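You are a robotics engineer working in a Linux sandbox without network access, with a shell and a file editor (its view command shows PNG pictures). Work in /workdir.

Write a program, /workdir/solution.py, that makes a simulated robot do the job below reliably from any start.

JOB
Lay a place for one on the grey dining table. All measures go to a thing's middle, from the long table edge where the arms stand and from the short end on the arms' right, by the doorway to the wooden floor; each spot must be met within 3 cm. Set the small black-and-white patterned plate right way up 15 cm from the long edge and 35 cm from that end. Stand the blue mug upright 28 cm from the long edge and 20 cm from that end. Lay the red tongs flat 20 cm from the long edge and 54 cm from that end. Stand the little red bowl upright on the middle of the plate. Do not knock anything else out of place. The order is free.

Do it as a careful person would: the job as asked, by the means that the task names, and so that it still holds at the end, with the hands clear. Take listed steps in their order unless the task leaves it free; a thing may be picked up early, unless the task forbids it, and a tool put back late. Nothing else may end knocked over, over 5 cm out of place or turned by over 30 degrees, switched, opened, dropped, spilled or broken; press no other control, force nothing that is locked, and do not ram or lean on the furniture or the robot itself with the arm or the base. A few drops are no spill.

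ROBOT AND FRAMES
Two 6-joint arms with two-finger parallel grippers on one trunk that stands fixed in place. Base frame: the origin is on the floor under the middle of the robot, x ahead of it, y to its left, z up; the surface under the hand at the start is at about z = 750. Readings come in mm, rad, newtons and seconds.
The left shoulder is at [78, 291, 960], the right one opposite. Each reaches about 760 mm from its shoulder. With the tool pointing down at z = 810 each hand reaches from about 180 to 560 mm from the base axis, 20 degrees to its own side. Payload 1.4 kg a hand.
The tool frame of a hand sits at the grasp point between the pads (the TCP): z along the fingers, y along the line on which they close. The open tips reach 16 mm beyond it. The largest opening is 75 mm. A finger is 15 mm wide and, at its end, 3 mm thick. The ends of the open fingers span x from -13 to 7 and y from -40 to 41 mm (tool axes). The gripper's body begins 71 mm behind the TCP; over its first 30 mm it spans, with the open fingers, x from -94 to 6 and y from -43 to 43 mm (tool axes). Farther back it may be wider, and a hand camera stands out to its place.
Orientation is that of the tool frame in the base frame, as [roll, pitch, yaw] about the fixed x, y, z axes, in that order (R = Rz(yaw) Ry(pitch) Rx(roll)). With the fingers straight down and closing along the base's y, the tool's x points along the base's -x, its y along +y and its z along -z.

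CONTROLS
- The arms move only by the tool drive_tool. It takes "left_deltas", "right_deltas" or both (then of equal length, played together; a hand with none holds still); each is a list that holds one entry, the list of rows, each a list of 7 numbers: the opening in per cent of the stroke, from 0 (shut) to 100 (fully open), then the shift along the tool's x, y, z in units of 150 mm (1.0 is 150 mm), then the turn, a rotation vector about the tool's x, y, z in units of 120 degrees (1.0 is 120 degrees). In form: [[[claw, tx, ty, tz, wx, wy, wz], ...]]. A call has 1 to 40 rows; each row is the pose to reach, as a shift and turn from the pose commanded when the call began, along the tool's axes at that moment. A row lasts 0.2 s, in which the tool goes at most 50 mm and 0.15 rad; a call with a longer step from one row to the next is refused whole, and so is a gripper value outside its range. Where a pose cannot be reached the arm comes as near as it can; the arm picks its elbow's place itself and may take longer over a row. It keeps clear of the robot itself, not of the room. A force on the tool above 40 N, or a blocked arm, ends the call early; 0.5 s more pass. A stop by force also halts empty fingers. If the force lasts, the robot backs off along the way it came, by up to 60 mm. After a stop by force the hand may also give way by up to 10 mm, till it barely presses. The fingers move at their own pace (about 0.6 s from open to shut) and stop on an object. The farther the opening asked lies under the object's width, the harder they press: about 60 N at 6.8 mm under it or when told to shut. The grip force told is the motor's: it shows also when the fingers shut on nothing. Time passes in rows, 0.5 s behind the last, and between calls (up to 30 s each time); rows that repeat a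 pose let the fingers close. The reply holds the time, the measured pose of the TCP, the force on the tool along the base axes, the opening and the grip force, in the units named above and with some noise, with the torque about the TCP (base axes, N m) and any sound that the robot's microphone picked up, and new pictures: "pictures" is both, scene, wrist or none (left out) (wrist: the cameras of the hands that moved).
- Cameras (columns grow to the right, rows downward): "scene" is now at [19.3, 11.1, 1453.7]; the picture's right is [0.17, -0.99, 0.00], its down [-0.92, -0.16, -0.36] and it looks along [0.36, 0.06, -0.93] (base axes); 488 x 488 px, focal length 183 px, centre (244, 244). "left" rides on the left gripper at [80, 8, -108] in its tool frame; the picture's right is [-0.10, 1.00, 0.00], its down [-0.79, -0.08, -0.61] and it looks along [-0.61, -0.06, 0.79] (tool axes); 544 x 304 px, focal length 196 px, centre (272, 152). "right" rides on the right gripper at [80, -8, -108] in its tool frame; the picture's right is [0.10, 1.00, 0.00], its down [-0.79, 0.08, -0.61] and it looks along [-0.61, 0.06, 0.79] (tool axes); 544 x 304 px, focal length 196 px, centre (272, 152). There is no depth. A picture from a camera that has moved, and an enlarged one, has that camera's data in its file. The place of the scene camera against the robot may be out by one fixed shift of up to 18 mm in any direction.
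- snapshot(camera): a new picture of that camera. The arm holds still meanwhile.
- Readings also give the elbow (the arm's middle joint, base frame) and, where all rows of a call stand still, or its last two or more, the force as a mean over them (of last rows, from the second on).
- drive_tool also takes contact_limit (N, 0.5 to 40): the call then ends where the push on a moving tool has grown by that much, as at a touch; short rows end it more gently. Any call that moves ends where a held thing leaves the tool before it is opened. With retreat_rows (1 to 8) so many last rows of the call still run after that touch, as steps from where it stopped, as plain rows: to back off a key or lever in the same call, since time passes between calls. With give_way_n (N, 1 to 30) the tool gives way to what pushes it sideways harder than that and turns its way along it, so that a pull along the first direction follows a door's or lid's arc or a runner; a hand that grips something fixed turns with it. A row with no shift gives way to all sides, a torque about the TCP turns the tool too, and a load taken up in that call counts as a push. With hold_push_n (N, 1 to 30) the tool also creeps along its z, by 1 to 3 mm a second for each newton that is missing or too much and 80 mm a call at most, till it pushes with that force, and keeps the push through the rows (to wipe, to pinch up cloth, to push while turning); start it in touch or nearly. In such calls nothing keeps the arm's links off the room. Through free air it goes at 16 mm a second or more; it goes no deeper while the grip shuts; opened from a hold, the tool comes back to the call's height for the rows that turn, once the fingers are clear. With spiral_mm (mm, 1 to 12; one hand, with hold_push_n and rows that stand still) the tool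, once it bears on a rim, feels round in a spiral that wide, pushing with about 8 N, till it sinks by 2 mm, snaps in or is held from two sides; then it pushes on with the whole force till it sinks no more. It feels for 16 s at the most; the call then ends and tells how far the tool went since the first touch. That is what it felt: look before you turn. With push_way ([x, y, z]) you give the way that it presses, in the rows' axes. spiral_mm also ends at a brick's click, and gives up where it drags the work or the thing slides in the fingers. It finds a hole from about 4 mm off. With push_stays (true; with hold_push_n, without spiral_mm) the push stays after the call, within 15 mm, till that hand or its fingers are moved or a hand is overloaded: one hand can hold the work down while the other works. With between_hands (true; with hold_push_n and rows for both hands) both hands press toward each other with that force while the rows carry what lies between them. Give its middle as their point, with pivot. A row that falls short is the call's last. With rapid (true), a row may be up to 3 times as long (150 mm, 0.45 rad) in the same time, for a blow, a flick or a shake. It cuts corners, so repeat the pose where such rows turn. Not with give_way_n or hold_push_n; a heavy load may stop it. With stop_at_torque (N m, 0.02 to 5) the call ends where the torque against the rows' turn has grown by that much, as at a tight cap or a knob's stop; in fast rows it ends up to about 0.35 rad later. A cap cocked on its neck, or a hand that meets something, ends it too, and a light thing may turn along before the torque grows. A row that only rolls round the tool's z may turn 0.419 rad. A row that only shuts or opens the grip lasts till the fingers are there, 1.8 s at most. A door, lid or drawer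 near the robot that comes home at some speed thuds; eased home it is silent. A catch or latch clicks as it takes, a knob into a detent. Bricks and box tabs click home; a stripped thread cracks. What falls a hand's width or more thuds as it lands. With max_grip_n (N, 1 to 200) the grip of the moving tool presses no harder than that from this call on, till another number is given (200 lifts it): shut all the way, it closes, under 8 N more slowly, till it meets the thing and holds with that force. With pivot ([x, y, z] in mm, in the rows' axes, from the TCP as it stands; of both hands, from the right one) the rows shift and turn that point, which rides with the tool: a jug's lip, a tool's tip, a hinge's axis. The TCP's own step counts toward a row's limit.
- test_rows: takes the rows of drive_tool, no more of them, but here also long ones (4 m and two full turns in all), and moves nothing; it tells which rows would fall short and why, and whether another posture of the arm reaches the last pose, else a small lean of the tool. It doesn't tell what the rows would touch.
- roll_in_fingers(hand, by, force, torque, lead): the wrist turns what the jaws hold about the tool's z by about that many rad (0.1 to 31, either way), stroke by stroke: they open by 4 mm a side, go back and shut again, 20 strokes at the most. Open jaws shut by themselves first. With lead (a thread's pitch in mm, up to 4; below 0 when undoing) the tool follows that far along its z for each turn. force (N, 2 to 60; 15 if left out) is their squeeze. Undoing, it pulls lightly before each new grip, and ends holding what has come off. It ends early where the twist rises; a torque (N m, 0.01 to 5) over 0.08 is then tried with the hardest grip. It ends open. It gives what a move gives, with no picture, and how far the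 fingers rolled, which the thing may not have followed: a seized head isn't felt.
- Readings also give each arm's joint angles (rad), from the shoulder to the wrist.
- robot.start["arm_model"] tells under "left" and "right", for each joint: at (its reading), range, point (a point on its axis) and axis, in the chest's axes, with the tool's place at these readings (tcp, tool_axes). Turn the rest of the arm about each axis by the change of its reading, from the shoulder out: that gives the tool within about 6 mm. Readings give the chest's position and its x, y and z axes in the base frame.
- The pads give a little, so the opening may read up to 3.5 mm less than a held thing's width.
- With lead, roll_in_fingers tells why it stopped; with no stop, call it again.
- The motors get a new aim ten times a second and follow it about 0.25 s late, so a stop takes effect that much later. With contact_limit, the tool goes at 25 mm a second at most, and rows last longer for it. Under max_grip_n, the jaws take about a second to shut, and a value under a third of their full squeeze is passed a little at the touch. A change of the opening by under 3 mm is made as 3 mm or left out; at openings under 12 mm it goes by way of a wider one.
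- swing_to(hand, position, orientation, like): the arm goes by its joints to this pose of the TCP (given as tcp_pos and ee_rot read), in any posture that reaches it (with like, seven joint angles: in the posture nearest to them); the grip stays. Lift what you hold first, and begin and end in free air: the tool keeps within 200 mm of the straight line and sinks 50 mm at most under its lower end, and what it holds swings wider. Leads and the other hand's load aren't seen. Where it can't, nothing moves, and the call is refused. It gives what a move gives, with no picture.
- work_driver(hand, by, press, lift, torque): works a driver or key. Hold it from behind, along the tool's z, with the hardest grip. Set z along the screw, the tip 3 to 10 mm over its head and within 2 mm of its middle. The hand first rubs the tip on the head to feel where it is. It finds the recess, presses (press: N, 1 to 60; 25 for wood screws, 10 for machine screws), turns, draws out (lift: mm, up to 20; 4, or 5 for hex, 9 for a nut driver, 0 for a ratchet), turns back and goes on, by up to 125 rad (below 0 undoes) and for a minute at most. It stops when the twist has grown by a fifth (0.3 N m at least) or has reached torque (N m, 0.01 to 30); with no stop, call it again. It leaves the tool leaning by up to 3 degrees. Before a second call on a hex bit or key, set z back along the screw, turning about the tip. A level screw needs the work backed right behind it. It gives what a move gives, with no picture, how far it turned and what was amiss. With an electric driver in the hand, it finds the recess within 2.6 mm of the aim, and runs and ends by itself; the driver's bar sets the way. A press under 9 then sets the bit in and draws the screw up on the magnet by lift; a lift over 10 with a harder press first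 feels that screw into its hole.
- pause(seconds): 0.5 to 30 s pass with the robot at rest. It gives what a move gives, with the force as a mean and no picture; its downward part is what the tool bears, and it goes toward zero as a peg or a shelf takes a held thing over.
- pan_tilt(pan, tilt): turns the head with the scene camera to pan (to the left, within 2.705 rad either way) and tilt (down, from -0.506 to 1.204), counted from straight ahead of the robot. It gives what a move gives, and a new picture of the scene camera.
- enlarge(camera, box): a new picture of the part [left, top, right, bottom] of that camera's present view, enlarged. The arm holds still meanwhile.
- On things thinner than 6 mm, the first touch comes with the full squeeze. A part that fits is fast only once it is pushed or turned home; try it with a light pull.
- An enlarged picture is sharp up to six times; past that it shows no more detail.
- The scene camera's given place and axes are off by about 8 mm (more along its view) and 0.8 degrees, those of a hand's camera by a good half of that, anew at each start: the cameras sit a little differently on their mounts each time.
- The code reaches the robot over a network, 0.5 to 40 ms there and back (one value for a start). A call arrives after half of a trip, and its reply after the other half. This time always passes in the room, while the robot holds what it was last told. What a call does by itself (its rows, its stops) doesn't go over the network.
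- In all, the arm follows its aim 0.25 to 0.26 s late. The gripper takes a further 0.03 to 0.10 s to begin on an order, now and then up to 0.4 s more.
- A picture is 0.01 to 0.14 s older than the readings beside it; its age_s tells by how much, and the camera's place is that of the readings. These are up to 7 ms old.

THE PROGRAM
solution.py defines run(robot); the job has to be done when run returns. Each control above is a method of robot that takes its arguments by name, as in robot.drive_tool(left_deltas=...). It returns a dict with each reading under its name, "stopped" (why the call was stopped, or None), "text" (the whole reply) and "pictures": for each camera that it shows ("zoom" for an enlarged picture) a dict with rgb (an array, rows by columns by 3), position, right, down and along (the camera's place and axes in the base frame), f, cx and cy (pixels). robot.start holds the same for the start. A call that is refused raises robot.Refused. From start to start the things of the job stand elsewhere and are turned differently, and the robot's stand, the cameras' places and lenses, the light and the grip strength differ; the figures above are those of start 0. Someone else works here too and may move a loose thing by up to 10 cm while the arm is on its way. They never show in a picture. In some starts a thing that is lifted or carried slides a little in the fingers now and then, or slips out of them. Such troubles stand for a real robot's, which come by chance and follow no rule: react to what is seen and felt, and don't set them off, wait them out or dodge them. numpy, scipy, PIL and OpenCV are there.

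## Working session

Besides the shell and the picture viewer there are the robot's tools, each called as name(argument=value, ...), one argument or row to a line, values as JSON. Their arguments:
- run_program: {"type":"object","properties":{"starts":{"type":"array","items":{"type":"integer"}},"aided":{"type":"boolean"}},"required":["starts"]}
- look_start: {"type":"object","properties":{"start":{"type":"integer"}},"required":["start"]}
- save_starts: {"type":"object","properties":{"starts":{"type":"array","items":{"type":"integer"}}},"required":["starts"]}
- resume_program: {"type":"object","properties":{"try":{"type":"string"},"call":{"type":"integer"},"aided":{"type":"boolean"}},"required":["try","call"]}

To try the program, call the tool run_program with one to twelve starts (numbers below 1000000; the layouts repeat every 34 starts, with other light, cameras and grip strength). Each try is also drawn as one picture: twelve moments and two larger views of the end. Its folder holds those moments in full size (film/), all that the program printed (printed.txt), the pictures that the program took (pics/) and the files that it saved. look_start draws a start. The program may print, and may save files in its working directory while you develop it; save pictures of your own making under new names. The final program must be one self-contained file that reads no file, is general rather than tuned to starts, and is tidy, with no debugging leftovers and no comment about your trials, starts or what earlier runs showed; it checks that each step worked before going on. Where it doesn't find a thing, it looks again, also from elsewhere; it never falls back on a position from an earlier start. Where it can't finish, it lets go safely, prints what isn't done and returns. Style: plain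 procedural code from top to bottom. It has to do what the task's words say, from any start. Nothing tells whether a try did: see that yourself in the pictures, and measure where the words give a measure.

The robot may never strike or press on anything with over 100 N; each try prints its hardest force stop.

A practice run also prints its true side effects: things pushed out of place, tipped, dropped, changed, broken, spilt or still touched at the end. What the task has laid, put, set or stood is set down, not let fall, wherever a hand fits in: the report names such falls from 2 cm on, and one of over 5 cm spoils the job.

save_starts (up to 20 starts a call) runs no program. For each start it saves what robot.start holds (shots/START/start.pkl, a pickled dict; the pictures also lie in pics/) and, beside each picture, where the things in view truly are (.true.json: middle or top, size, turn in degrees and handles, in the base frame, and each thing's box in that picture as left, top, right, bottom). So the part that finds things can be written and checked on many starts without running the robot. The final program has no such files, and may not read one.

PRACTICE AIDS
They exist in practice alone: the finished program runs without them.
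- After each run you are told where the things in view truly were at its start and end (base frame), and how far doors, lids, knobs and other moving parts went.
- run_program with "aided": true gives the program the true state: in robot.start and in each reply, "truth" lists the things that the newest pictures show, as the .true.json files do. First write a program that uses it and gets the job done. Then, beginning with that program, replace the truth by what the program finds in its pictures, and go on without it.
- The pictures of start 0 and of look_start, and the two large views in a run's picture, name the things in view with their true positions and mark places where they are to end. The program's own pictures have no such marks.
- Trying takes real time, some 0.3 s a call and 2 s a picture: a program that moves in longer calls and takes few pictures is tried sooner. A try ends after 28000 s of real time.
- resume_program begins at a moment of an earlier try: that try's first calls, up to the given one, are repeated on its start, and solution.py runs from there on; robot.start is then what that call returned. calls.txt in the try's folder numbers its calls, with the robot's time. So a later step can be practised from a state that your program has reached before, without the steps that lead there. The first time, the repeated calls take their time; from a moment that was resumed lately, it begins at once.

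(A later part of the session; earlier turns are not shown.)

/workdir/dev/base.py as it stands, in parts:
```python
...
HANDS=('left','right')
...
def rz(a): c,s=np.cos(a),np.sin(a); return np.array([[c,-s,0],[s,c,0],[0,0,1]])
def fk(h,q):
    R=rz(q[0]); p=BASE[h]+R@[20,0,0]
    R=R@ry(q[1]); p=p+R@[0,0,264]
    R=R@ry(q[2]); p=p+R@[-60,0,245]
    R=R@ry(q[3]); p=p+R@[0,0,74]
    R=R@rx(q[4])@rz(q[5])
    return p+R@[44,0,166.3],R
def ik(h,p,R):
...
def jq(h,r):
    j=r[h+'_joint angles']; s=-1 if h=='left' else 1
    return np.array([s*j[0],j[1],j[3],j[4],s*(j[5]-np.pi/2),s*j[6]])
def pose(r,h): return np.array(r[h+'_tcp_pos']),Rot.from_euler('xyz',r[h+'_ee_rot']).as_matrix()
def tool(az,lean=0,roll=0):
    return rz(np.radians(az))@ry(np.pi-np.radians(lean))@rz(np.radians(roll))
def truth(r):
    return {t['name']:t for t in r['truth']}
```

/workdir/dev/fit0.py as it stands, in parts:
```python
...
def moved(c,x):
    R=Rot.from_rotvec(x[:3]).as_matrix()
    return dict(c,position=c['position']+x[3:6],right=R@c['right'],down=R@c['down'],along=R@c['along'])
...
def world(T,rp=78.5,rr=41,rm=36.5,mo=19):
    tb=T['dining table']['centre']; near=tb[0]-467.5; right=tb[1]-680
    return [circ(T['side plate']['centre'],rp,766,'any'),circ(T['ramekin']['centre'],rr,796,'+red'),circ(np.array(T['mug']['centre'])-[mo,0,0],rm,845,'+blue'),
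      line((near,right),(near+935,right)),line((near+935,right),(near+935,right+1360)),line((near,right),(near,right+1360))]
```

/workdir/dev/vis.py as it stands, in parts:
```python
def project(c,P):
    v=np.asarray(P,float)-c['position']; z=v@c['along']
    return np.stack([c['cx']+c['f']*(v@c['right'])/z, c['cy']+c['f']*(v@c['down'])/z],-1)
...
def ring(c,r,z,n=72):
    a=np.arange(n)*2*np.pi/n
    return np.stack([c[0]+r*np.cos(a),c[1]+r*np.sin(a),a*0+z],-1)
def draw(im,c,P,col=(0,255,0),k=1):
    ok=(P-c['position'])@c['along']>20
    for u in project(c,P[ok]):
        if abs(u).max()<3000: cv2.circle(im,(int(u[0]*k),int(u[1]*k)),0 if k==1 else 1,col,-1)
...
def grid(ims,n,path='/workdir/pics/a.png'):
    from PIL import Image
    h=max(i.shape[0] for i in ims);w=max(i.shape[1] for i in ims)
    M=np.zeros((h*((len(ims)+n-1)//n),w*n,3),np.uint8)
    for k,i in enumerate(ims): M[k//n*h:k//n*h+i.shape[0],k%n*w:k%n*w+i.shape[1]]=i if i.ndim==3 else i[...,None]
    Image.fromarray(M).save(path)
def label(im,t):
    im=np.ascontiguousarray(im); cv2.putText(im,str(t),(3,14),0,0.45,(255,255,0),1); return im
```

View /workdir/pics/a.png

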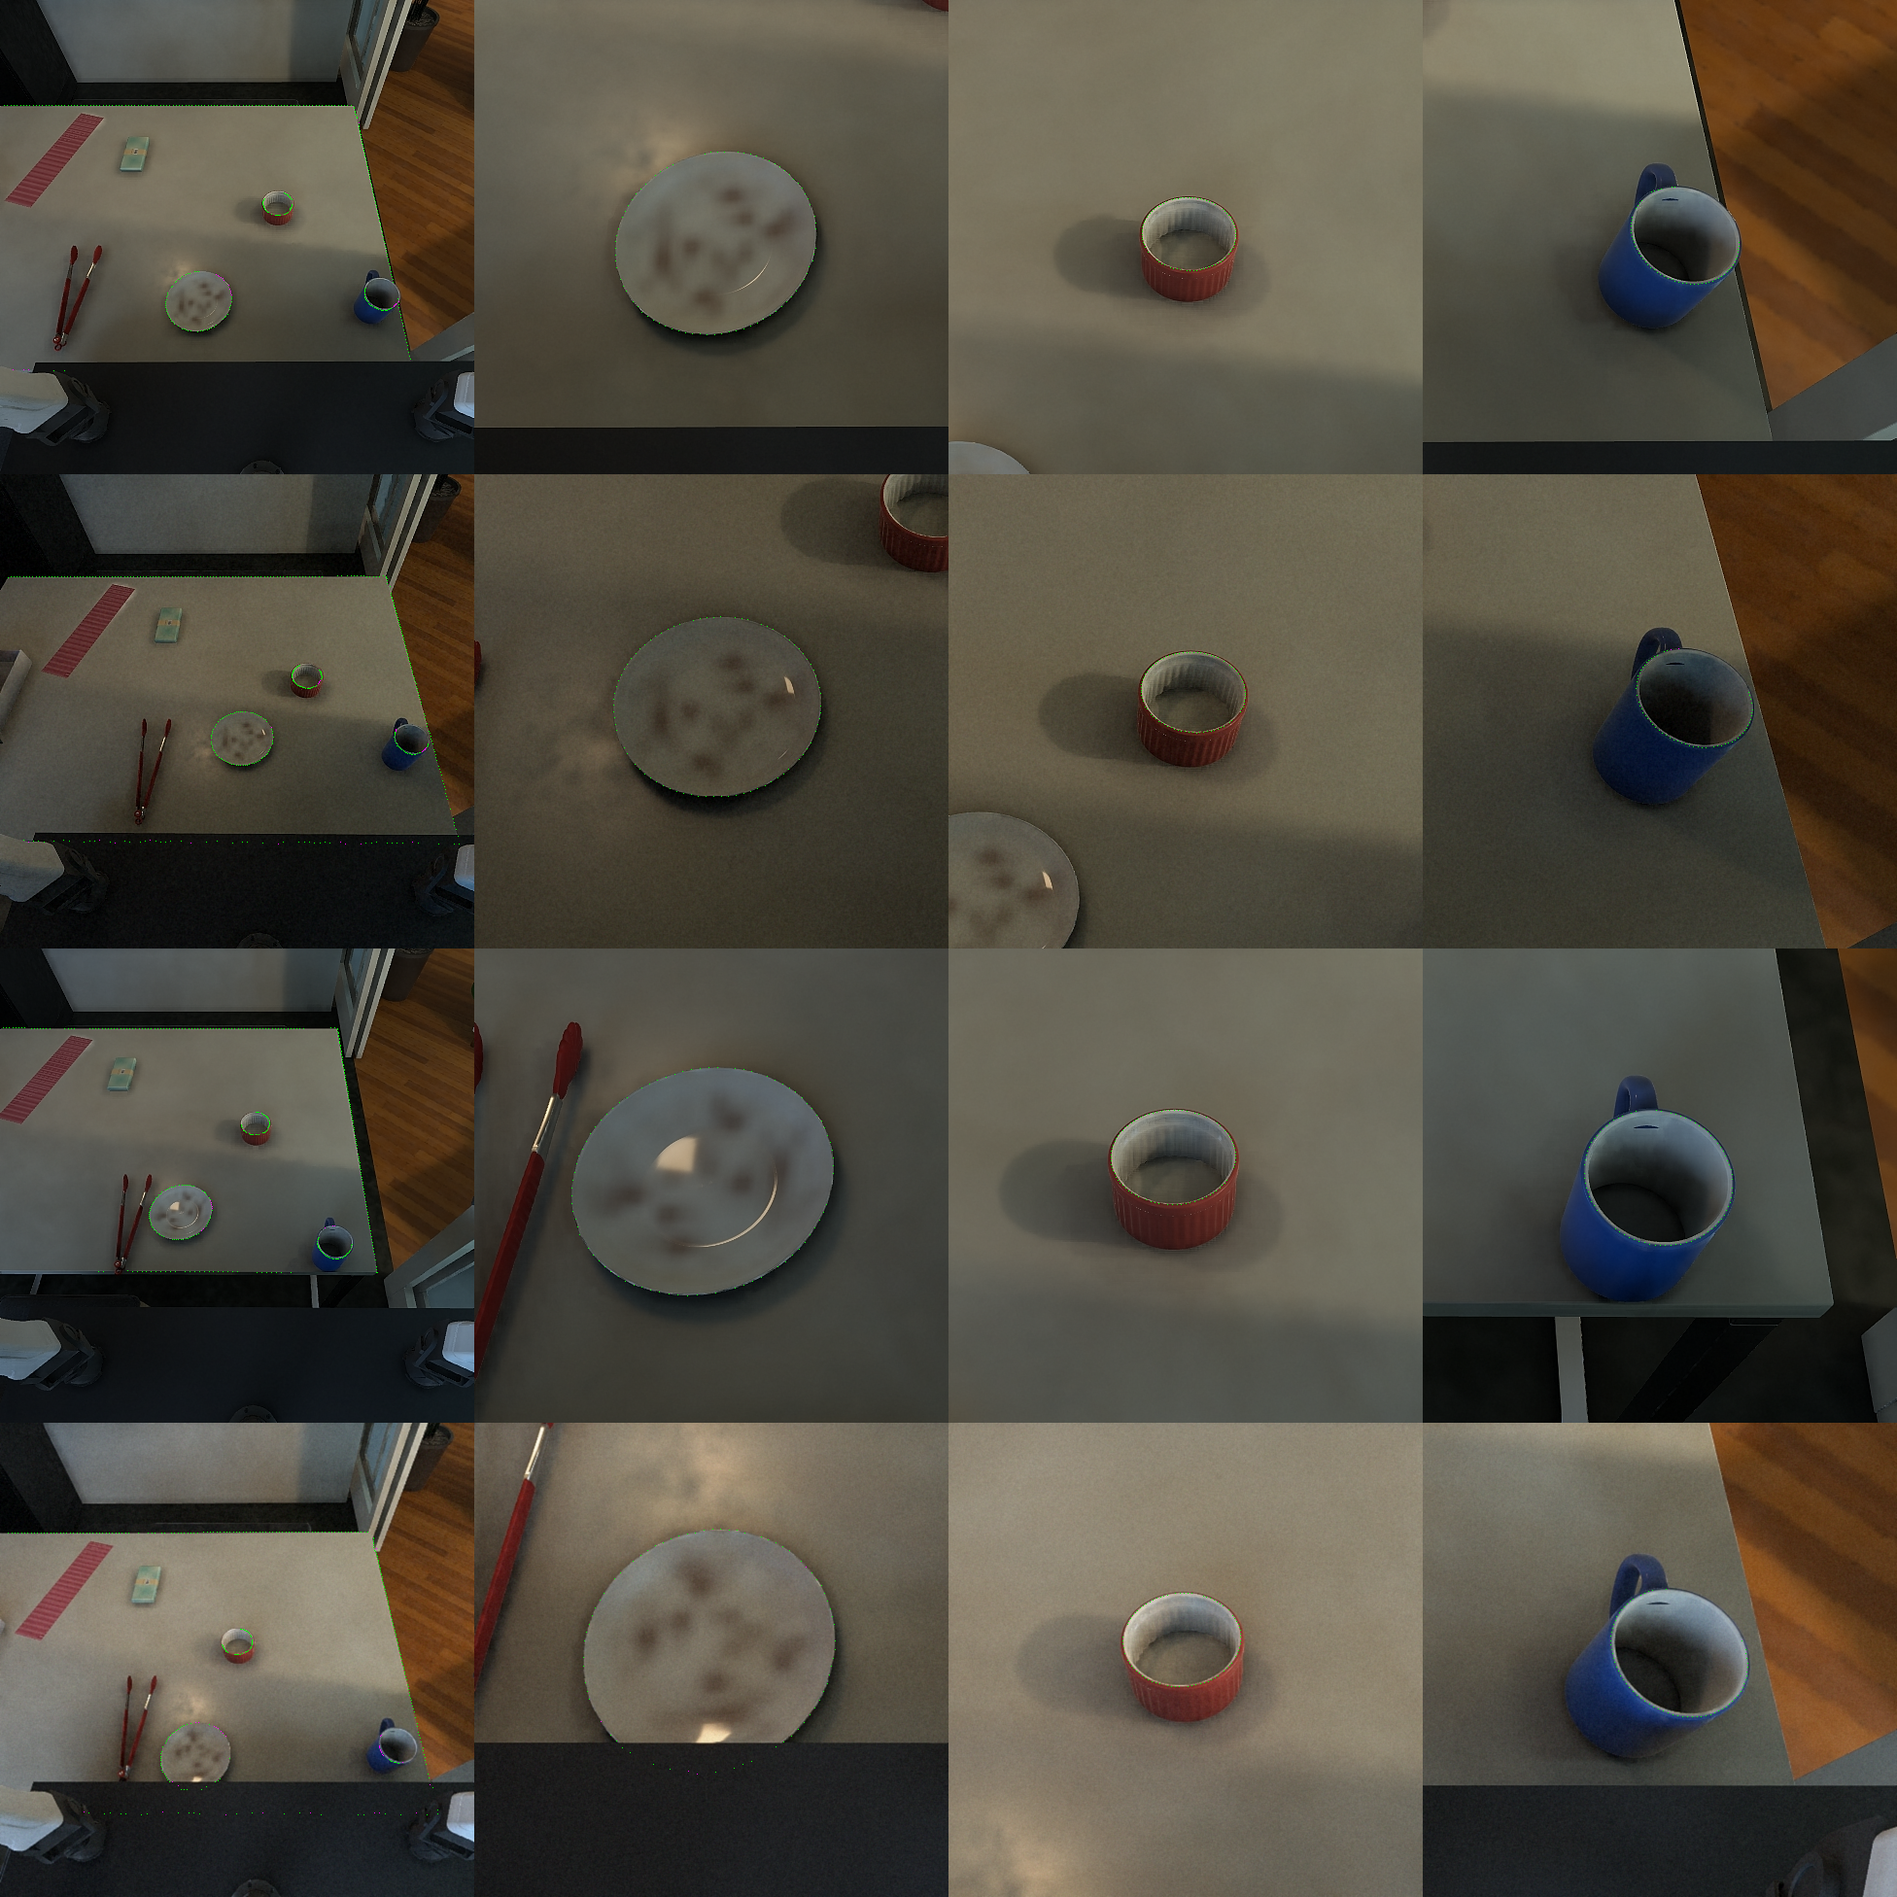

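```bash
cd /workdir; cat > dev/t.py <<'E'
for f in ('base','vis','fit0'): exec(open(f'/workdir/dev/{f}.py').read())
ims=[]
rng=np.random.default_rng(0)
for s in (0,1,11,13):
    L=pickle.load(open(f'/workdir/runs/005_start{s}/log.pkl','rb'));T=truth(L[0]['r'])
    W=world(T,79.2,42.3,38,17)
    for l in L:
        if 'h' not in l or l['tag']=='park': continue
        h=l['h'];c=l['r']['pictures'][h]; best=None
        for k in range(25):
            im=c['rgb'].copy(); x1=np.r_[rng.normal(0,.04,3),0,0,0]*(k>0)
            c1=moved(c,x1)
            x,sd,n=fit(c1,lambda x:(moved(c1,x),W),np.zeros(6),[.06]*3+[12]*3,reach=(16,8,4,3,2),dbg=im)
            if best is None or n>best[0]: best=(n,moved(c1,x),sd,im)
        n,ct,sd,im=best
        B=lambda c:np.stack([c['right'],c['down'],c['along']],1)
        dR=B(ct)@np.linalg.inv(B(c)); p,R=pose(l['r'],h); w=Rot.from_matrix(dR).as_rotvec(); q=jq(h,l['r'])
        pt=ct['position']+dR@(p-c['position'])
        A=rz(q[0]).T
        print(s,l['tag'],'q',np.degrees(q).round(),'rot(arm)',np.degrees(A@w),'rot(tool)',np.degrees(R.T@w),'cam',A@(ct['position']-c['position']),'tcp',A@(pt-p),'sd',sd[3:].max().round(1),n)
        ims.append(label(im,f"{s} {l['tag']}"))
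grid(ims[:9],3)
E
python3 dev/t.py
```

```text
0 L0 q [-27.  18.  88.  74.   1.  -7.] rot(arm) [ 2.  -2.3  0. ] rot(tool) [-1.7 -2.5  0. ] cam [-4.9 -8.5 -0.3] tcp [-0.6 -4.8  3.1] sd 1.6 182.0
0 L1 q [-34.  16.  91.  73.   0.  45.] rot(arm) [ 2.  -2.   0.4] rot(tool) [-2.8 -0.  -0.4] cam [-4.9 -6.8  3. ] tcp [-0.6 -2.8  2.8] sd 3.7 133.0
0 L2 q [-22.  14.  94.  72.   0. -61.] rot(arm) [ 1.5 -2.3 -0.2] rot(tool) [ 1.3 -2.4  0.2] cam [-2.  -5.4 -0.6] tcp [ 2.5 -2.8  3. ] sd 2.3 168.0
0 L3 q [-28.  40.  78.  87.   3.  -7.] rot(arm) [ 1.7 -1.9 -0.5] rot(tool) [-1.5 -2.1 -0.1] cam [ 0.7 -4.9 -4.4] tcp [ 5.1 -1.3 -3.4] sd 3.6 86.0
0 L4 q [-30. -27. 146.  32.  -2.  -5.] rot(arm) [ 1.6 -1.9  0.8] rot(tool) [-1.6 -2.1  0. ] cam [-2.1 -6.8  2.4] tcp [-0.5 -3.7  6.6] sd 1.6 201.0
0 L6 q [-29.  14.  94.  72.  -0.  -9.] rot(arm) [ 2.2 -2.4 -0.2] rot(tool) [-1.8 -2.7  0.2] cam [-3.5 -8.5 -1.8] tcp [ 1.1 -4.9  2. ] sd 1.8 202.0
0 R2 q [25. 30. 83. 31. -1. -1.] rot(arm) [-1.9 -3.2  3.1] rot(tool) [-0.1 -3.2 -3.6] cam [-2.1  1.8 -1.2] tcp [-0.6  7.4  5.6] sd 1.0 157.0
0 R3 q [24. 42. 79. 20. -1. -1.] rot(arm) [-2.3 -3.1  2.6] rot(tool) [ 0.1 -3.  -3.5] cam [-1.1  1.9 -1.6] tcp [-0.1  6.7  5. ] sd 1.6 126.0
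0 R4 q [61. 38. 69. 54.  5. 15.] rot(arm) [-1.4 -2.3  3.7] rot(tool) [-0.6 -2.6 -3.7] cam [ 3.5 10.9 -7.4] tcp [ 7.6 16.3 -2.4] sd 1.4 163.0
1 L4 q [-37.   5. 120.  26.  -6. -11.] rot(arm) [-1.   1.   1.4] rot(tool) [-0.   1.2 -1.6] cam [-3.5 -1.3 -3.1] tcp [-4.9  0.7 -5.5] sd 1.8 174.0
1 L5 q [-51.   4. 147. -13. -18.  61.] rot(arm) [-1.3  1.   1.6] rot(tool) [ 1.3  0.9 -1.7] cam [-6.9  5.3 -8.5] tcp [-7.1  6.7 -9.5] sd 1.5 141.0
1 R2 q [16. 24. 92. 28. -5. -8.] rot(arm) [ 2.4  0.4 -0.3] rot(tool) [-1.8  0.   1.7] cam [-9.6 -2.   3.8] tcp [-9.7 -1.   4.1] sd 1.4 168.0
1 R3 q [16. 36. 89. 16. -5. -7.] rot(arm) [ 2.4  0.7 -0.5] rot(tool) [-1.6  0.3  2. ] cam [-10.8  -3.8   2.7] tcp [-10.9  -3.5   2.4] sd 1.0 135.0
1 R4 q [43. 33. 77. 51. -1. -2.] rot(arm) [ 2.3  0.5 -0.9] rot(tool) [-1.9  0.4  1.6] cam [-8.9  2.   3.7] tcp [-9.3  3.4  3.4] sd 0.9 194.0
11 L0 q [-17.  35.  63.  82.   0.   3.] rot(arm) [ 0.4 -4.5 -0.5] rot(tool) [-0.7 -4.4  0.5] cam [-12.1  -4.3  -8.3] tcp [-4.1 -4.3 -1.8] sd 1.6 161.0
11 L1 q [-22.  30.  71.  79.  -0.  58.] rot(arm) [ 0.4 -4.3  0.1] rot(tool) [-3.8 -2.  -0.1] cam [-6.9 -2.2 -3.8] tcp [ 1.2 -1.4 -1.3] sd 3.3 131.0
11 L2 q [-11.  31.  70.  79.  -0. -51.] rot(arm) [ 0.2 -4.3 -0.6] rot(tool) [ 3.2 -2.9  0.6] cam [-12.6  -6.3  -5.8] tcp [-4.  -6.6 -1.1] sd 2.4 176.0
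11 L4 q [-11.  -9. 133.  26.   7.  12.] rot(arm) [ 0.7 -4.3 -0. ] rot(tool) [-1.4 -4.   0.8] cam [-5.6 -2.  -2.7] tcp [-2.  -1.5  5.8] sd 1.2 255.0
11 L5 q [-21. -19. 166. -12.   3.  83.] rot(arm) [ 0.5 -4.5  0.4] rot(tool) [-4.6  0.   0.3] cam [-7.9 -3.1  9.1] tcp [-1.8 -2.  14.6] sd 1.4 173.0
11 L6 q [-18.  30.  71.  79.   0.   3.] rot(arm) [ 0.4 -4.5 -0.7] rot(tool) [-0.6 -4.5  0.7] cam [-10.6  -4.4  -9.8] tcp [-2.6 -4.6 -3.3] sd 1.7 175.0
13 L0 q [-37.   3. 105.  71.   0. -17.] rot(arm) [ 1.1  0.4 -4. ] rot(tool) [-1.1  0.1  4.1] cam [-6.1  3.9 -2.8] tcp [-5.9  0.3 -3.1] sd 1.9 169.0
13 L1 q [-46.   2. 107.  71.  -0.  34.] rot(arm) [ 2.2  1.2 -3.9] rot(tool) [-1.2  2.2  3.9] cam [1.  1.1 0.8] tcp [-4.6  1.4 -2.4] sd 2.0 179.0
13 L2 q [-31.  -3. 112.  71.  -0. -70.] rot(arm) [ 0.4  0.5 -4.4] rot(tool) [-0.6 -0.2  4.4] cam [-6.6  0.3 -4. ] tcp [-2.1 -1.8 -3.9] sd 4.0 125.0
13 L3 q [-36.  24. 103.  76.   6. -15.] rot(arm) [-2.7 -0.7 -5.8] rot(tool) [0.1 0.1 6.4] cam [-5.3 17.4 -1.7] tcp [-4.2  8.3 -1.2] sd 4.2 62.0
13 L6 q [-39.  -0. 109.  71.   0. -19.] rot(arm) [ 1.1  0.5 -4.1] rot(tool) [-1.2  0.1  4.1] cam [-6.2  4.2 -3.3] tcp [-5.9  0.7 -3.6] sd 2.1 146.0
13 R2 q [40. 31. 82. 33.  8. 12.] rot(arm) [ 0.3 -1.1  1.6] rot(tool) [-1.4 -0.9 -1. ] cam [-4.7  3.2  2.5] tcp [-3.3  7.1  4.7] sd 6.2 94.0
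13 R3 q [39. 42. 78. 21.  9. 11.] rot(arm) [ 0.5 -0.8  2.3] rot(tool) [-2.  -0.7 -1.4] cam [-9.2 -0.2  4.5] tcp [-7.9  5.3  6.1] sd 7.4 91.0
13 R4 q [71. 28. 84. 50.  9. 25.] rot(arm) [ 1.  -0.8  1.8] rot(tool) [-1.8 -0.3 -1.2] cam [-2.5  5.3  4.5] tcp [-0.2  9.9  5.3] sd 2.1 145.0
```

```bash
cd /workdir; cat > dev/e2.py <<'E'
def run(robot):
    S=robot.start; T=truth(S); log=[]
    def keep(tag,r,**k):
        log.append(dict(tag=tag,r={a:b for a,b in r.items()},**k)); return r
    def swing(h,p,R):
        p=np.array(p,float)
        if ik(h,p,R) is None: print('no ik',p); return
        try: return robot.swing_to(hand=h,position=list(p),orientation=list(Rot.from_matrix(R).as_euler('xyz')))
        except robot.Refused as e: print('refused',p,e); return
    def grip(h,g): return robot.drive_tool(**{h+'_deltas':[[[g,0,0,0,0,0,0]]*3]})
    keep('start',S)
    PL=fk('left',[0.7,0.0,1.6,1.45,0,0]); PR=fk('right',[-0.4,0,1.6,1.45,0,0])
    swing('right',*PR)
    r=robot.pan_tilt(pan=0,tilt=0.9); c=r['pictures']['scene']
    def zoom(tag,P,k,r):
        u,w=project(c,P)
        keep(tag,dict(r,**robot.enlarge(camera='scene',box=[int(u-k),int(w-k),int(u+k),int(w+k)])))
    a=np.array(c['along'],float); 
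    for nm,R in (('face',np.stack([-a,np.cross([0,-1,0],-a),[0,-1,0]],1)),('side',np.stack([np.cross(a,[0,-1,0]),a,[0,-1,0]],1))):
        for sg in (1,-1):
            R2=R@rz(np.pi*(sg<0)); P=np.array([380,-60,1010.]) 
            r=swing('left',P,R2)
            if r is None: continue
            for g in (100,25):
                r=grip('left',g); zoom(f'{nm} {sg} {g}',P+[0,110,0],65,r)
    grip('left',100)
    pl=np.array(T['side plate']['centre'])
    for lean,roll,z,d in ((70,85,900,130),(70,85,850,130),(80,85,850,130)):
        r=swing('left',[pl[0]-d*.7,pl[1]+d*.7,z],tool(-45,lean,roll))
        if r: 
            r=keep('low',dict(r,**robot.snapshot(camera='left'))); u,w=project(r['pictures']['left'],pl)
            keep('lowzoom',dict(r,**robot.enlarge(camera='left',box=[int(u-50),max(0,int(w-80)),int(u+50),int(w+80)])))
    pickle.dump(log,open('log.pkl','wb'))
E
cat dev/base.py dev/vis.py dev/e2.py > solution.py
```

```text
(no output)
```

run_program(
  starts=[26],
  aided=true,
)

```text
start 26: the program ran to its end; ended at 16 s after 19 calls; force stops 0; side effects: none; picture: runs/006_start26/film.png
truly, at the start (base frame, mm): side plate middle [469.0, 111.0, 758.0], turned 95.0 degrees; dining table middle [688.0, 290.0, 375.0], turned 0.0 degrees; mug middle [476.0, -287.0, 797.0], turned 0.0 degrees; tongs middle [523.0, 359.0, 765.0], turned 0.0 degrees; ramekin middle [645.0, -70.0, 773.0], turned 169.0 degrees
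truly, at the end (base frame, mm): side plate middle [469.0, 111.0, 758.0], turned 95.0 degrees; dining table middle [688.0, 290.0, 375.0], turned 0.0 degrees; mug middle [476.0, -287.0, 797.0], turned 0.0 degrees; tongs middle [523.0, 359.0, 765.0], turned 0.0 degrees; ramekin middle [645.0, -70.0, 773.0], turned 169.0 degrees
no ik [ 380.  -60. 1010.]
no ik [ 380.  -60. 1010.]
no ik [378. 202. 850.]
```

```bash
cd /workdir; cat > dev/t.py <<'E'
for f in ('base','vis','fit0'): exec(open(f'/workdir/dev/{f}.py').read())
L=pickle.load(open(f'/workdir/runs/006_start26/log.pkl','rb'));ims=[]
for l in L[1:]:
    c=list(l['r']['pictures'].values())[0]; im=(255*(c['rgb']/255.)**0.6).astype(np.uint8)
    if 'low' not in l['tag']:
        p,R=pose(l['r'],'left')
        g=np.array([(0,y,z) for y in range(-80,81,20) for z in range(-200,21,20)] if 'face' in l['tag'] else [(x,0,z) for x in range(-100,101,20) for z in range(-200,21,20)])
        draw(im,c,p+g@R.T,k=1.0001); draw(im,c,p[None],(255,0,0),k=1.0001)
    print(l['tag'],im.shape)
    ims.append(label(im,l['tag']))
grid(ims,3)
E
python3 dev/t.py
```

```text
face -1 100 (488, 488, 3)
face -1 25 (488, 488, 3)
side 1 100 (488, 488, 3)
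side 1 25 (488, 488, 3)
low (304, 544, 3)
lowzoom (304, 544, 3)
low (304, 544, 3)
lowzoom (304, 544, 3)
```

View /workdir/pics/a.png

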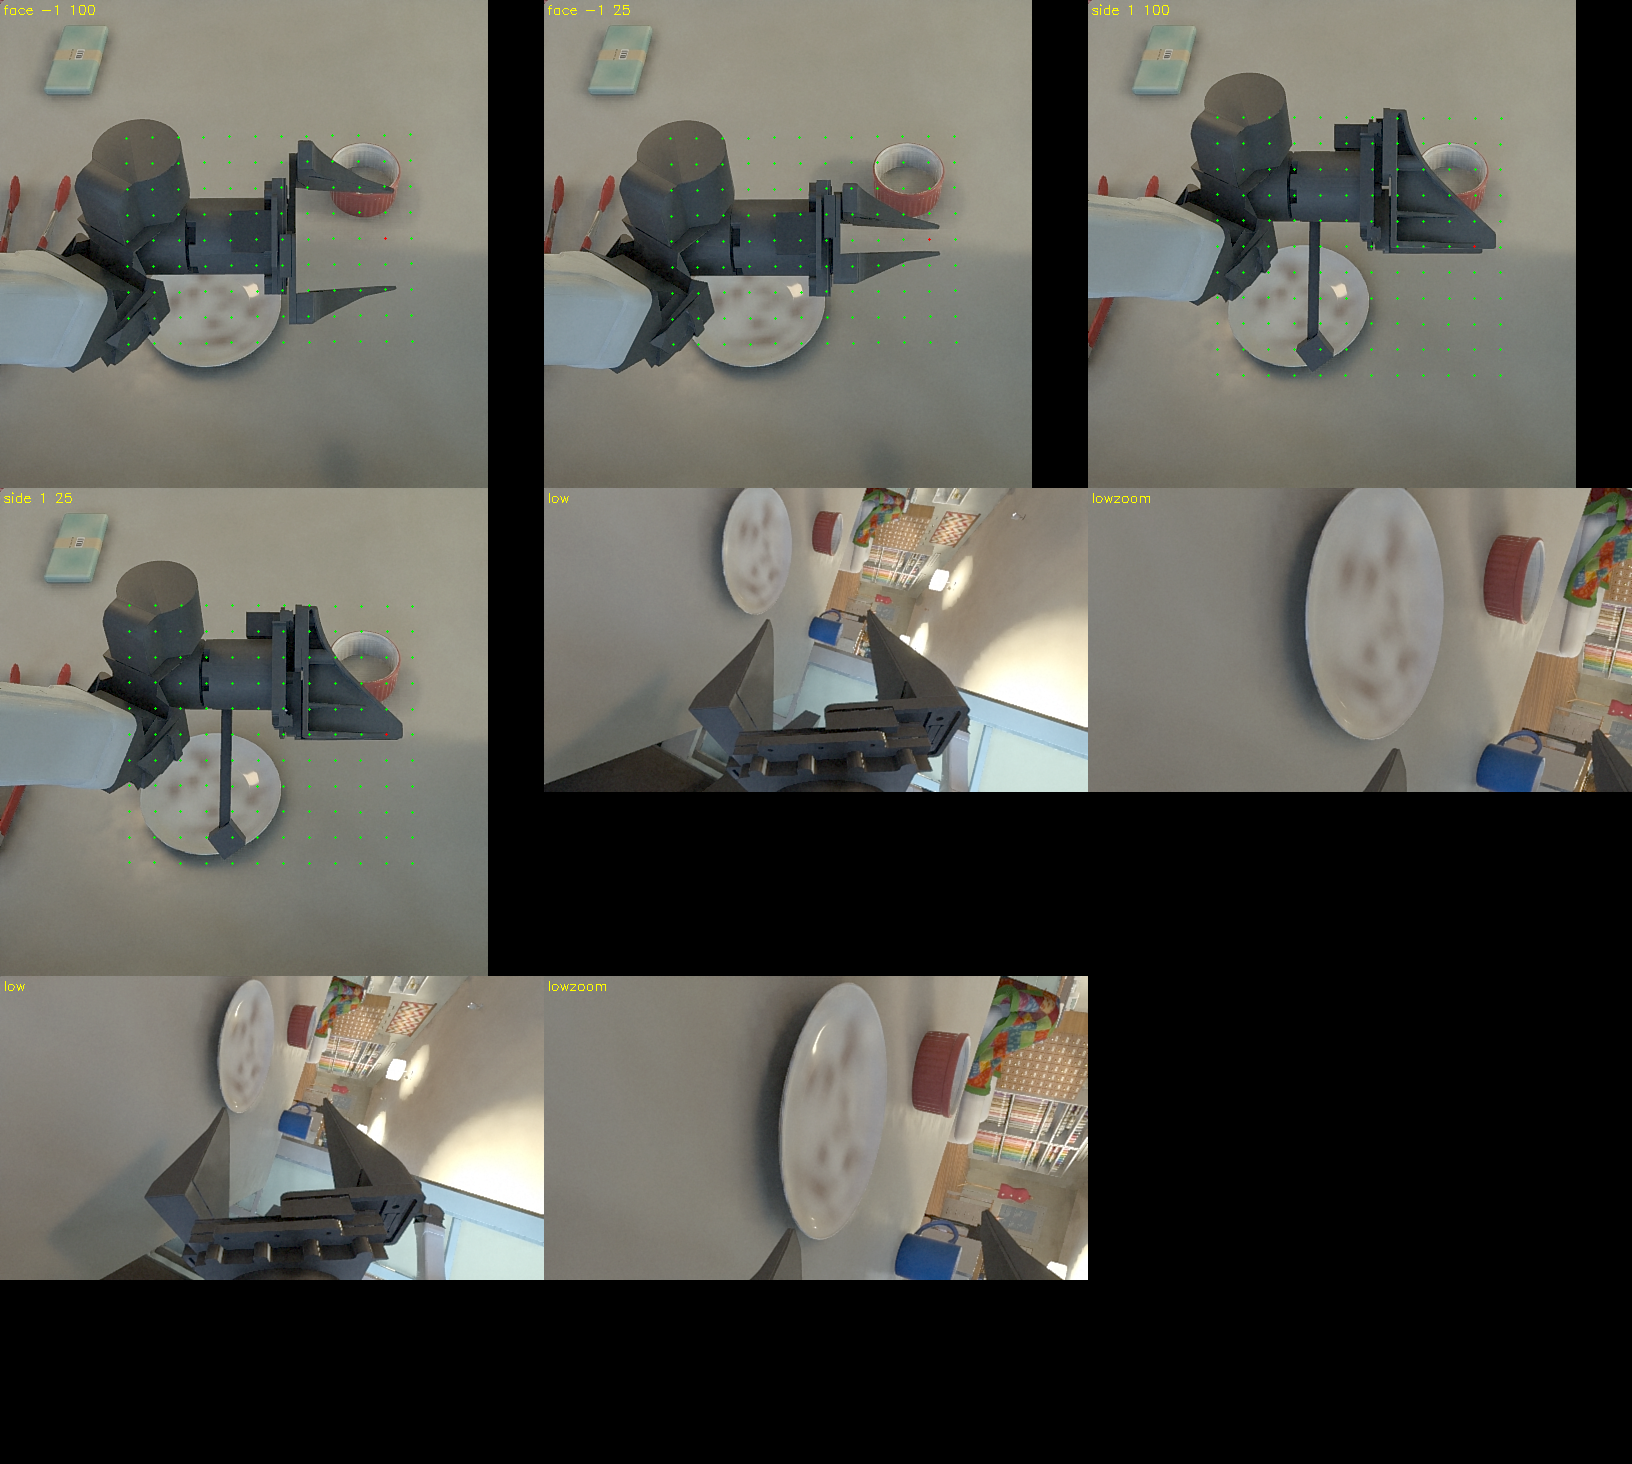

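```bash
cd /workdir; cat > dev/t.py <<'E'
for f in ('base','vis','fit0'): exec(open(f'/workdir/dev/{f}.py').read())
rng=np.random.default_rng(0)
ims=[]
def seg(a,b,n=80):
    t=np.linspace(0,1,n)[:,None]; return np.array(a)*(1-t)+t*np.array(b)
X,Z,ZB,Y,XB=160,892,872,400,-140
for s,tag in ((0,'L1'),(13,'L0'),(13,'L6'),(13,'R4'),(11,'L1'),(0,'scene')):
    L=pickle.load(open(f'/workdir/runs/005_start{s}/log.pkl','rb'));T=truth(L[0]['r'])
    W=world(T,79.2,42.3,38,17); l=[l for l in L if l['tag']==tag][0]
    c=l['r']['pictures'][l.get('h','scene')]; best=None
    for k in range(25 if 'h' in l else 1):
        x1=np.r_[rng.normal(0,.04,3),0,0,0]*(k>0); c1=moved(c,x1)
        x,sd,n=fit(c1,lambda x:(moved(c1,x),W),np.zeros(6),[.06]*3+[12]*3,reach=(16,8,4,3,2) if 'h' in l else (4,2,2))
        if best is None or n>best[0]: best=(n,moved(c1,x))
    ct=best[1]; im=(255*(c['rgb']/255.)**0.45).astype(np.uint8)
    for a,b in (((X,-Y,Z),(X,Y,Z)),((X,-Y,ZB),(X,Y,ZB)),((X,Y,Z),(XB,Y,Z)),((X,-Y,Z),(XB,-Y,Z)),((XB,-Y,Z),(XB,Y,Z))): draw(im,ct,seg(a,b))
    for y in (300,-300): draw(im,ct,ring((60,y),40,Z))
    ims.append(label(im,f'{s} {tag}'))
grid(ims,3)
E
python3 dev/t.py
```

```text
(no output)
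```

View /workdir/pics/a.png

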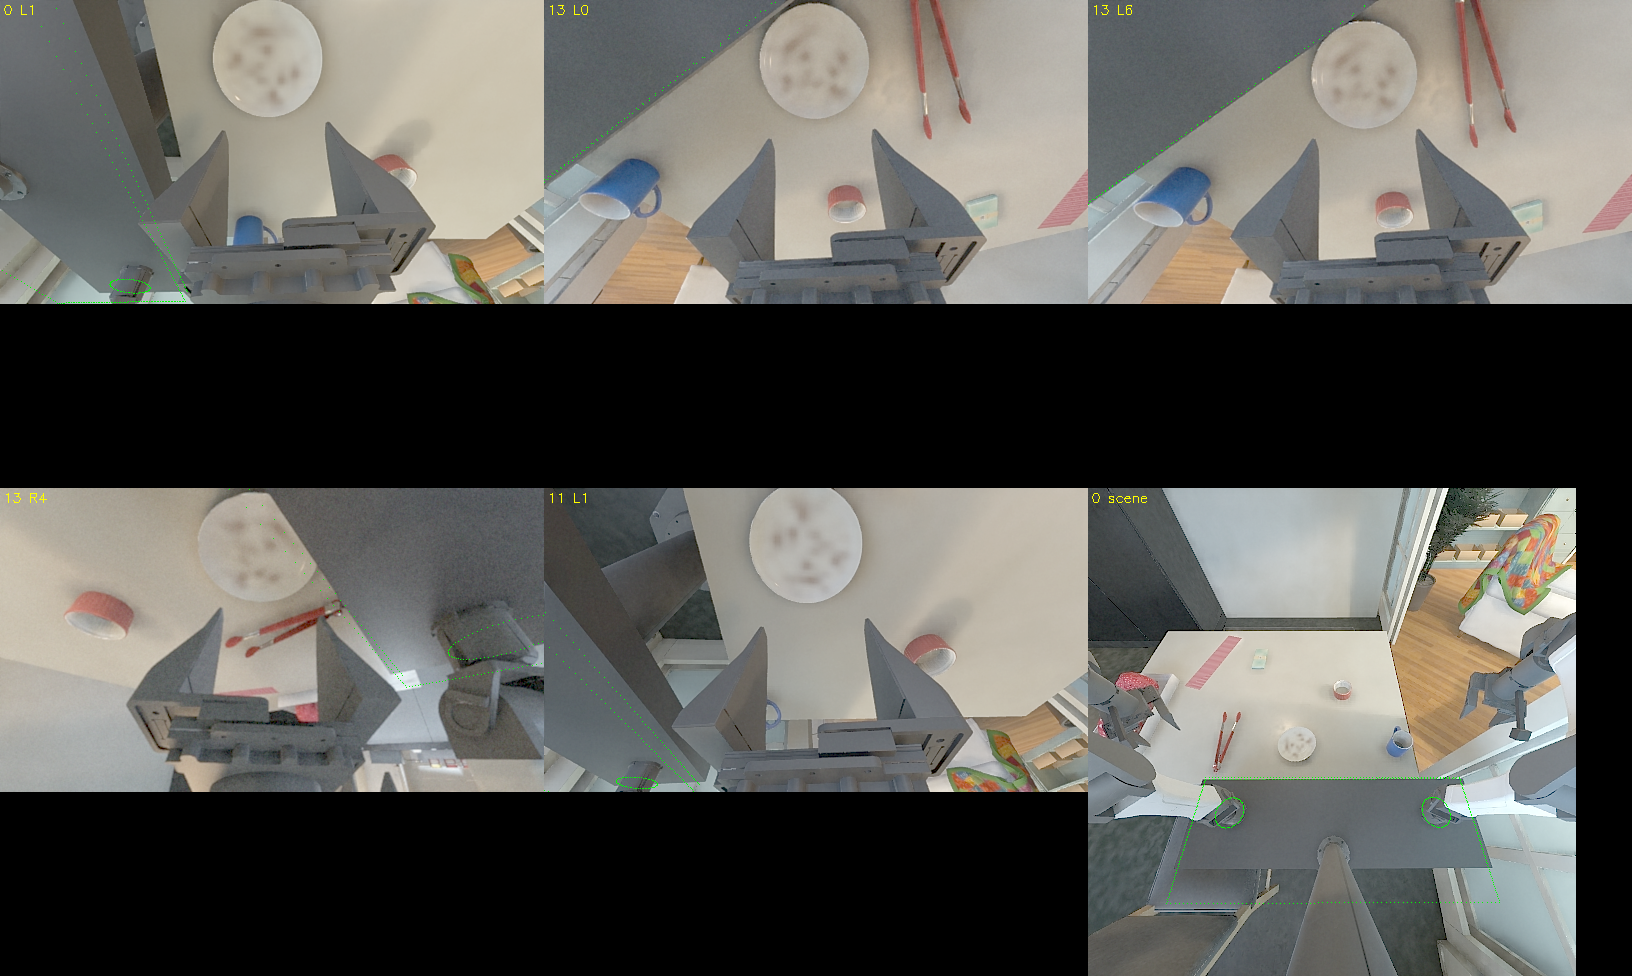

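```bash
cd /workdir; cat > dev/t.py <<'E'
for f in ('base','vis','fit0'): exec(open(f'/workdir/dev/{f}.py').read())
ims=[]
for h in HANDS:
  C=[]
  for s in range(34):
    d=pickle.load(open(f'/workdir/shots/{s}/start.pkl','rb'));c=d['pictures'][h];p,R=pose(d,h)
    C.append(np.r_[R.T@(c['position']-p),R.T@c['right'],R.T@c['down'],R.T@c['along']])
    if s in (0,1,13,21):
        ct=dict(c,position=C[-1][:3],right=C[-1][3:6],down=C[-1][6:9],along=C[-1][9:])
        im=cv2.resize((255*(c['rgb']/255.)**0.5).astype(np.uint8),None,fx=2,fy=2,interpolation=cv2.INTER_CUBIC)
        t=np.linspace(0,1,20)[:,None]
        for sg in (1,-1):
            for a,b in (((-10,37.5,16),(-43,37.5,-20)),((5,40.5,16),(5,52,-20)),((5,37.5,16),(5,37.5,-20))):
                draw(im,ct,(np.array(a)*(1-t)+t*np.array(b))*[1,sg,1],k=2)
        ims.append(label(im[200:480,340:740],f'{h} {s}'))
  np.set_printoptions(precision=4);print(np.median(C,0))
grid(ims,4)
E
python3 dev/t.py
```

```text
[  79.7631    7.8233 -107.7136   -0.0972    0.9953    0.0002   -0.7871   -0.0768   -0.612    -0.609    -0.0595    0.7909]
[  79.8801   -7.8186 -107.439     0.0979    0.9952    0.0003   -0.7871    0.0774   -0.6119   -0.609     0.0597    0.791 ]
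```

View /workdir/pics/a.png

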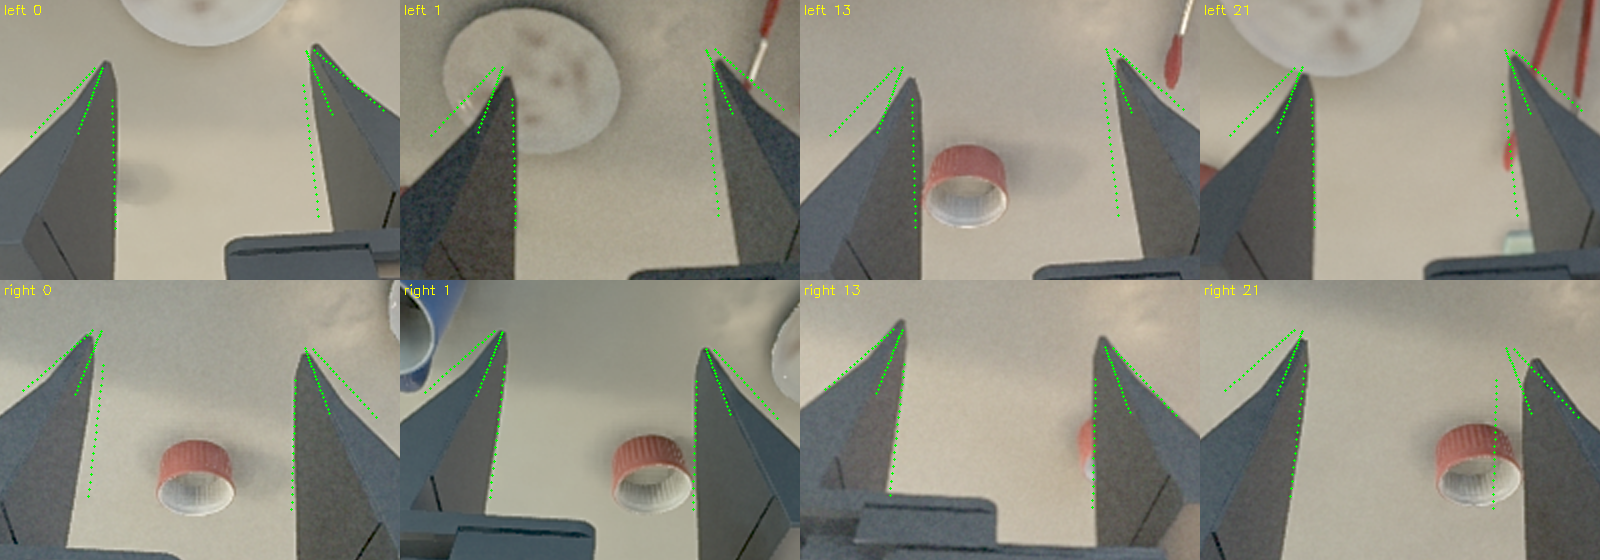

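```bash
cd /workdir; cat > dev/t.py <<'E'
for f in ('base','vis','fit0'): exec(open(f'/workdir/dev/{f}.py').read())
def fingers(c): return np.ones(c['rgb'].shape[:2],np.uint8)
def feats(c):
    L=np.log(cv2.GaussianBlur(c['rgb'].astype(np.float32),(0,0),0.7)+12); return dict(l=L.mean(2))
def outline(v):
    V=np.array([(v[0],37.5,-25),(v[1],37.5,16),(5,37.5,v[2]),(5,v[3],v[2]),(5,v[4],-2),(5,v[5],-25)]); out=[]
    for sg in(1,-1):
        P=[];Q=[]
        for a,b,n in zip(V,V[1:],(16,6,3,10,12)):
            t=((np.arange(n)+.5)/n)[:,None]; P.append(a*(1-t)+b*t); Q.append(P[-1]+(b-a)*.01)
        out.append((np.vstack(P)*[1,sg,1],np.vstack(Q)*[1,sg,1],'-l' if sg>0 else '+l'))
    return out
cams=[]
for h in HANDS:
  for s in range(34):
    d=pickle.load(open(f'/workdir/shots/{s}/start.pkl','rb'));c=d['pictures'][h];p,R=pose(d,h)
    cams.append(dict(c,position=R.T@(c['position']-p),right=R.T@c['right'],down=R.T@c['down'],along=R.T@c['along']))
v=np.array([-47,-10,16,40.5,45,54.])
for it in range(4):
    X=[];N=[];DV=[];ims=[]
    for c in cams:
        im=c['rgb'].copy()
        x,sd,n=fit(c,lambda x:(moved(c,np.r_[0,0,0,x]),outline(v)),np.zeros(3),[5,5,5],reach=(16,10,5,3,2),dbg=im)
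        X.append(x);N.append(n);ims.append(im[100:240,180:370])
        y,sd,n=fit(c,lambda y:(moved(c,np.r_[0,0,0,y[:3]]),outline(v+y[3:])),np.r_[x,np.zeros(6)],[2,2,2,3,3,3,3,3,3],reach=(3,2))
        DV.append(y[3:])
    X=np.array(X);print(v,np.mean(X[:34],0),np.mean(X[34:],0),X.std(0),np.sort(N)[[0,1,2,10,34]]); v=v+np.median(DV,0)
grid(ims[::3],8)
E
python3 dev/t.py
```

```text
[-47.  -10.   16.   40.5  45.   54. ] [1.5 0.4 2.2] [ 1.4 -0.4  1.6] [2.9 2.9 1.6] [14. 16. 17. 22. 35.]
[-47.  -10.   16.3  41.5  44.9  53.7] [1.2 0.3 2.6] [ 1.1 -0.3  1.8] [3.1 2.8 1.6] [15. 18. 20. 24. 44.]
[-47.   -9.9  16.4  41.8  44.9  53.7] [1.3 0.4 2.4] [ 1.1 -0.3  1.7] [3.2 2.9 1.4] [15. 19. 21. 29. 45.]
[-47.   -9.9  16.5  42.   45.   53.7] [1.4 0.4 2.3] [ 1.2 -0.3  1.6] [3.2 2.9 1.3] [18. 20. 21. 29. 44.]
```

```bash
cd /workdir; sed -i "s/'-l' if sg>0 else '+l'/'+l' if sg>0 else '-l'/" dev/t.py; python3 dev/t.py;  sed -i "s/'+l' if sg>0 else '-l'/'-l' if sg>0 else '+l'/; s/ims.append(im\[100:240,180:370\])/ims.append(cv2.resize(im[100:240,180:370],None,fx=2,fy=2,interpolation=0))/; s/grid(ims\[::3\],8)/grid(ims[::9],4)/" dev/t.py; python3 dev/t.py >/dev/null
```

```text
[-47.  -10.   16.   40.5  45.   54. ] [ 1.1 -0.1  0.2] [0.5 0.4 0.2] [1.6 1.9 0.6] [0. 0. 0. 0. 4.]
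[-47.  -10.   16.   40.5  45.   54. ] [1.1 0.  0.4] [0.5 0.2 0.2] [1.6 2.1 0.6] [0. 0. 0. 1. 4.]
[-47.  -10.   16.   40.5  45.   54. ] [1.2 0.3 0.4] [0.4 0.3 0.2] [1.6 1.9 0.6] [0. 0. 0. 0. 4.]
[-47.  -10.   16.   40.5  45.   54. ] [0.9 0.3 0.3] [0.5 0.6 0.2] [1.5 2.  0.6] [0. 0. 0. 0. 4.]
```

View /workdir/pics/a.png

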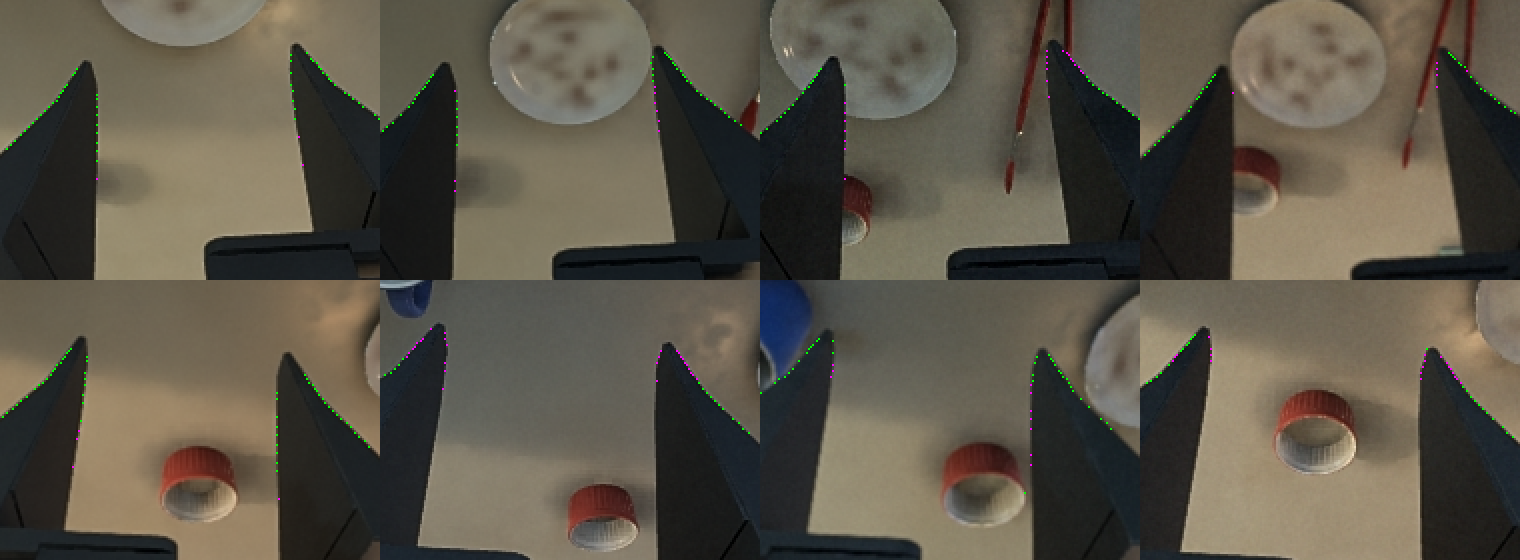

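```bash
cd /workdir; sed -i "s/(v\[0\],37.5,-25),(v\[1\],37.5,16)/(-45,v[0],-25),(-10,v[1],16)/; s/v=np.array(\[-47,-10,16,40.5,45,54.\])/v=np.array([42,38,16,41,45,54.])/; s/reach=(3,2))/reach=(6,4,3))/;s/range(4)/range(6)/" dev/t.py; python3 dev/t.py
```

```text
[42. 38. 16. 41. 45. 54.] [1.9 0.3 0.9] [ 1.5 -0.2  0.9] [3.2 2.8 1.4] [18. 25. 28. 35. 42.]
[40.5 38.6 16.8 41.9 45.  53. ] [1.6 0.4 0.8] [ 1.1 -0.2  1.2] [3.8 2.9 3.2] [26. 31. 46. 68. 74.]
[40.4 38.7 17.9 41.6 44.7 52.6] [1.3 0.4 0.6] [ 0.8 -0.2  1. ] [3.8 2.9 3.4] [28. 33. 53. 69. 76.]
[40.3 38.7 18.1 41.4 44.6 52.5] [1.2 0.3 0.6] [ 0.7 -0.2  1. ] [3.8 2.9 3.5] [28. 32. 60. 70. 78.]
[40.3 38.6 18.3 41.3 44.6 52.5] [1.2 0.3 0.7] [ 0.6 -0.2  1.2] [3.8 2.9 3.5] [32. 37. 55. 70. 77.]
[40.2 38.6 18.5 41.3 44.6 52.5] [1.1 0.3 1. ] [ 0.6 -0.2  1.4] [3.8 2.9 3.5] [30. 32. 58. 71. 77.]
```

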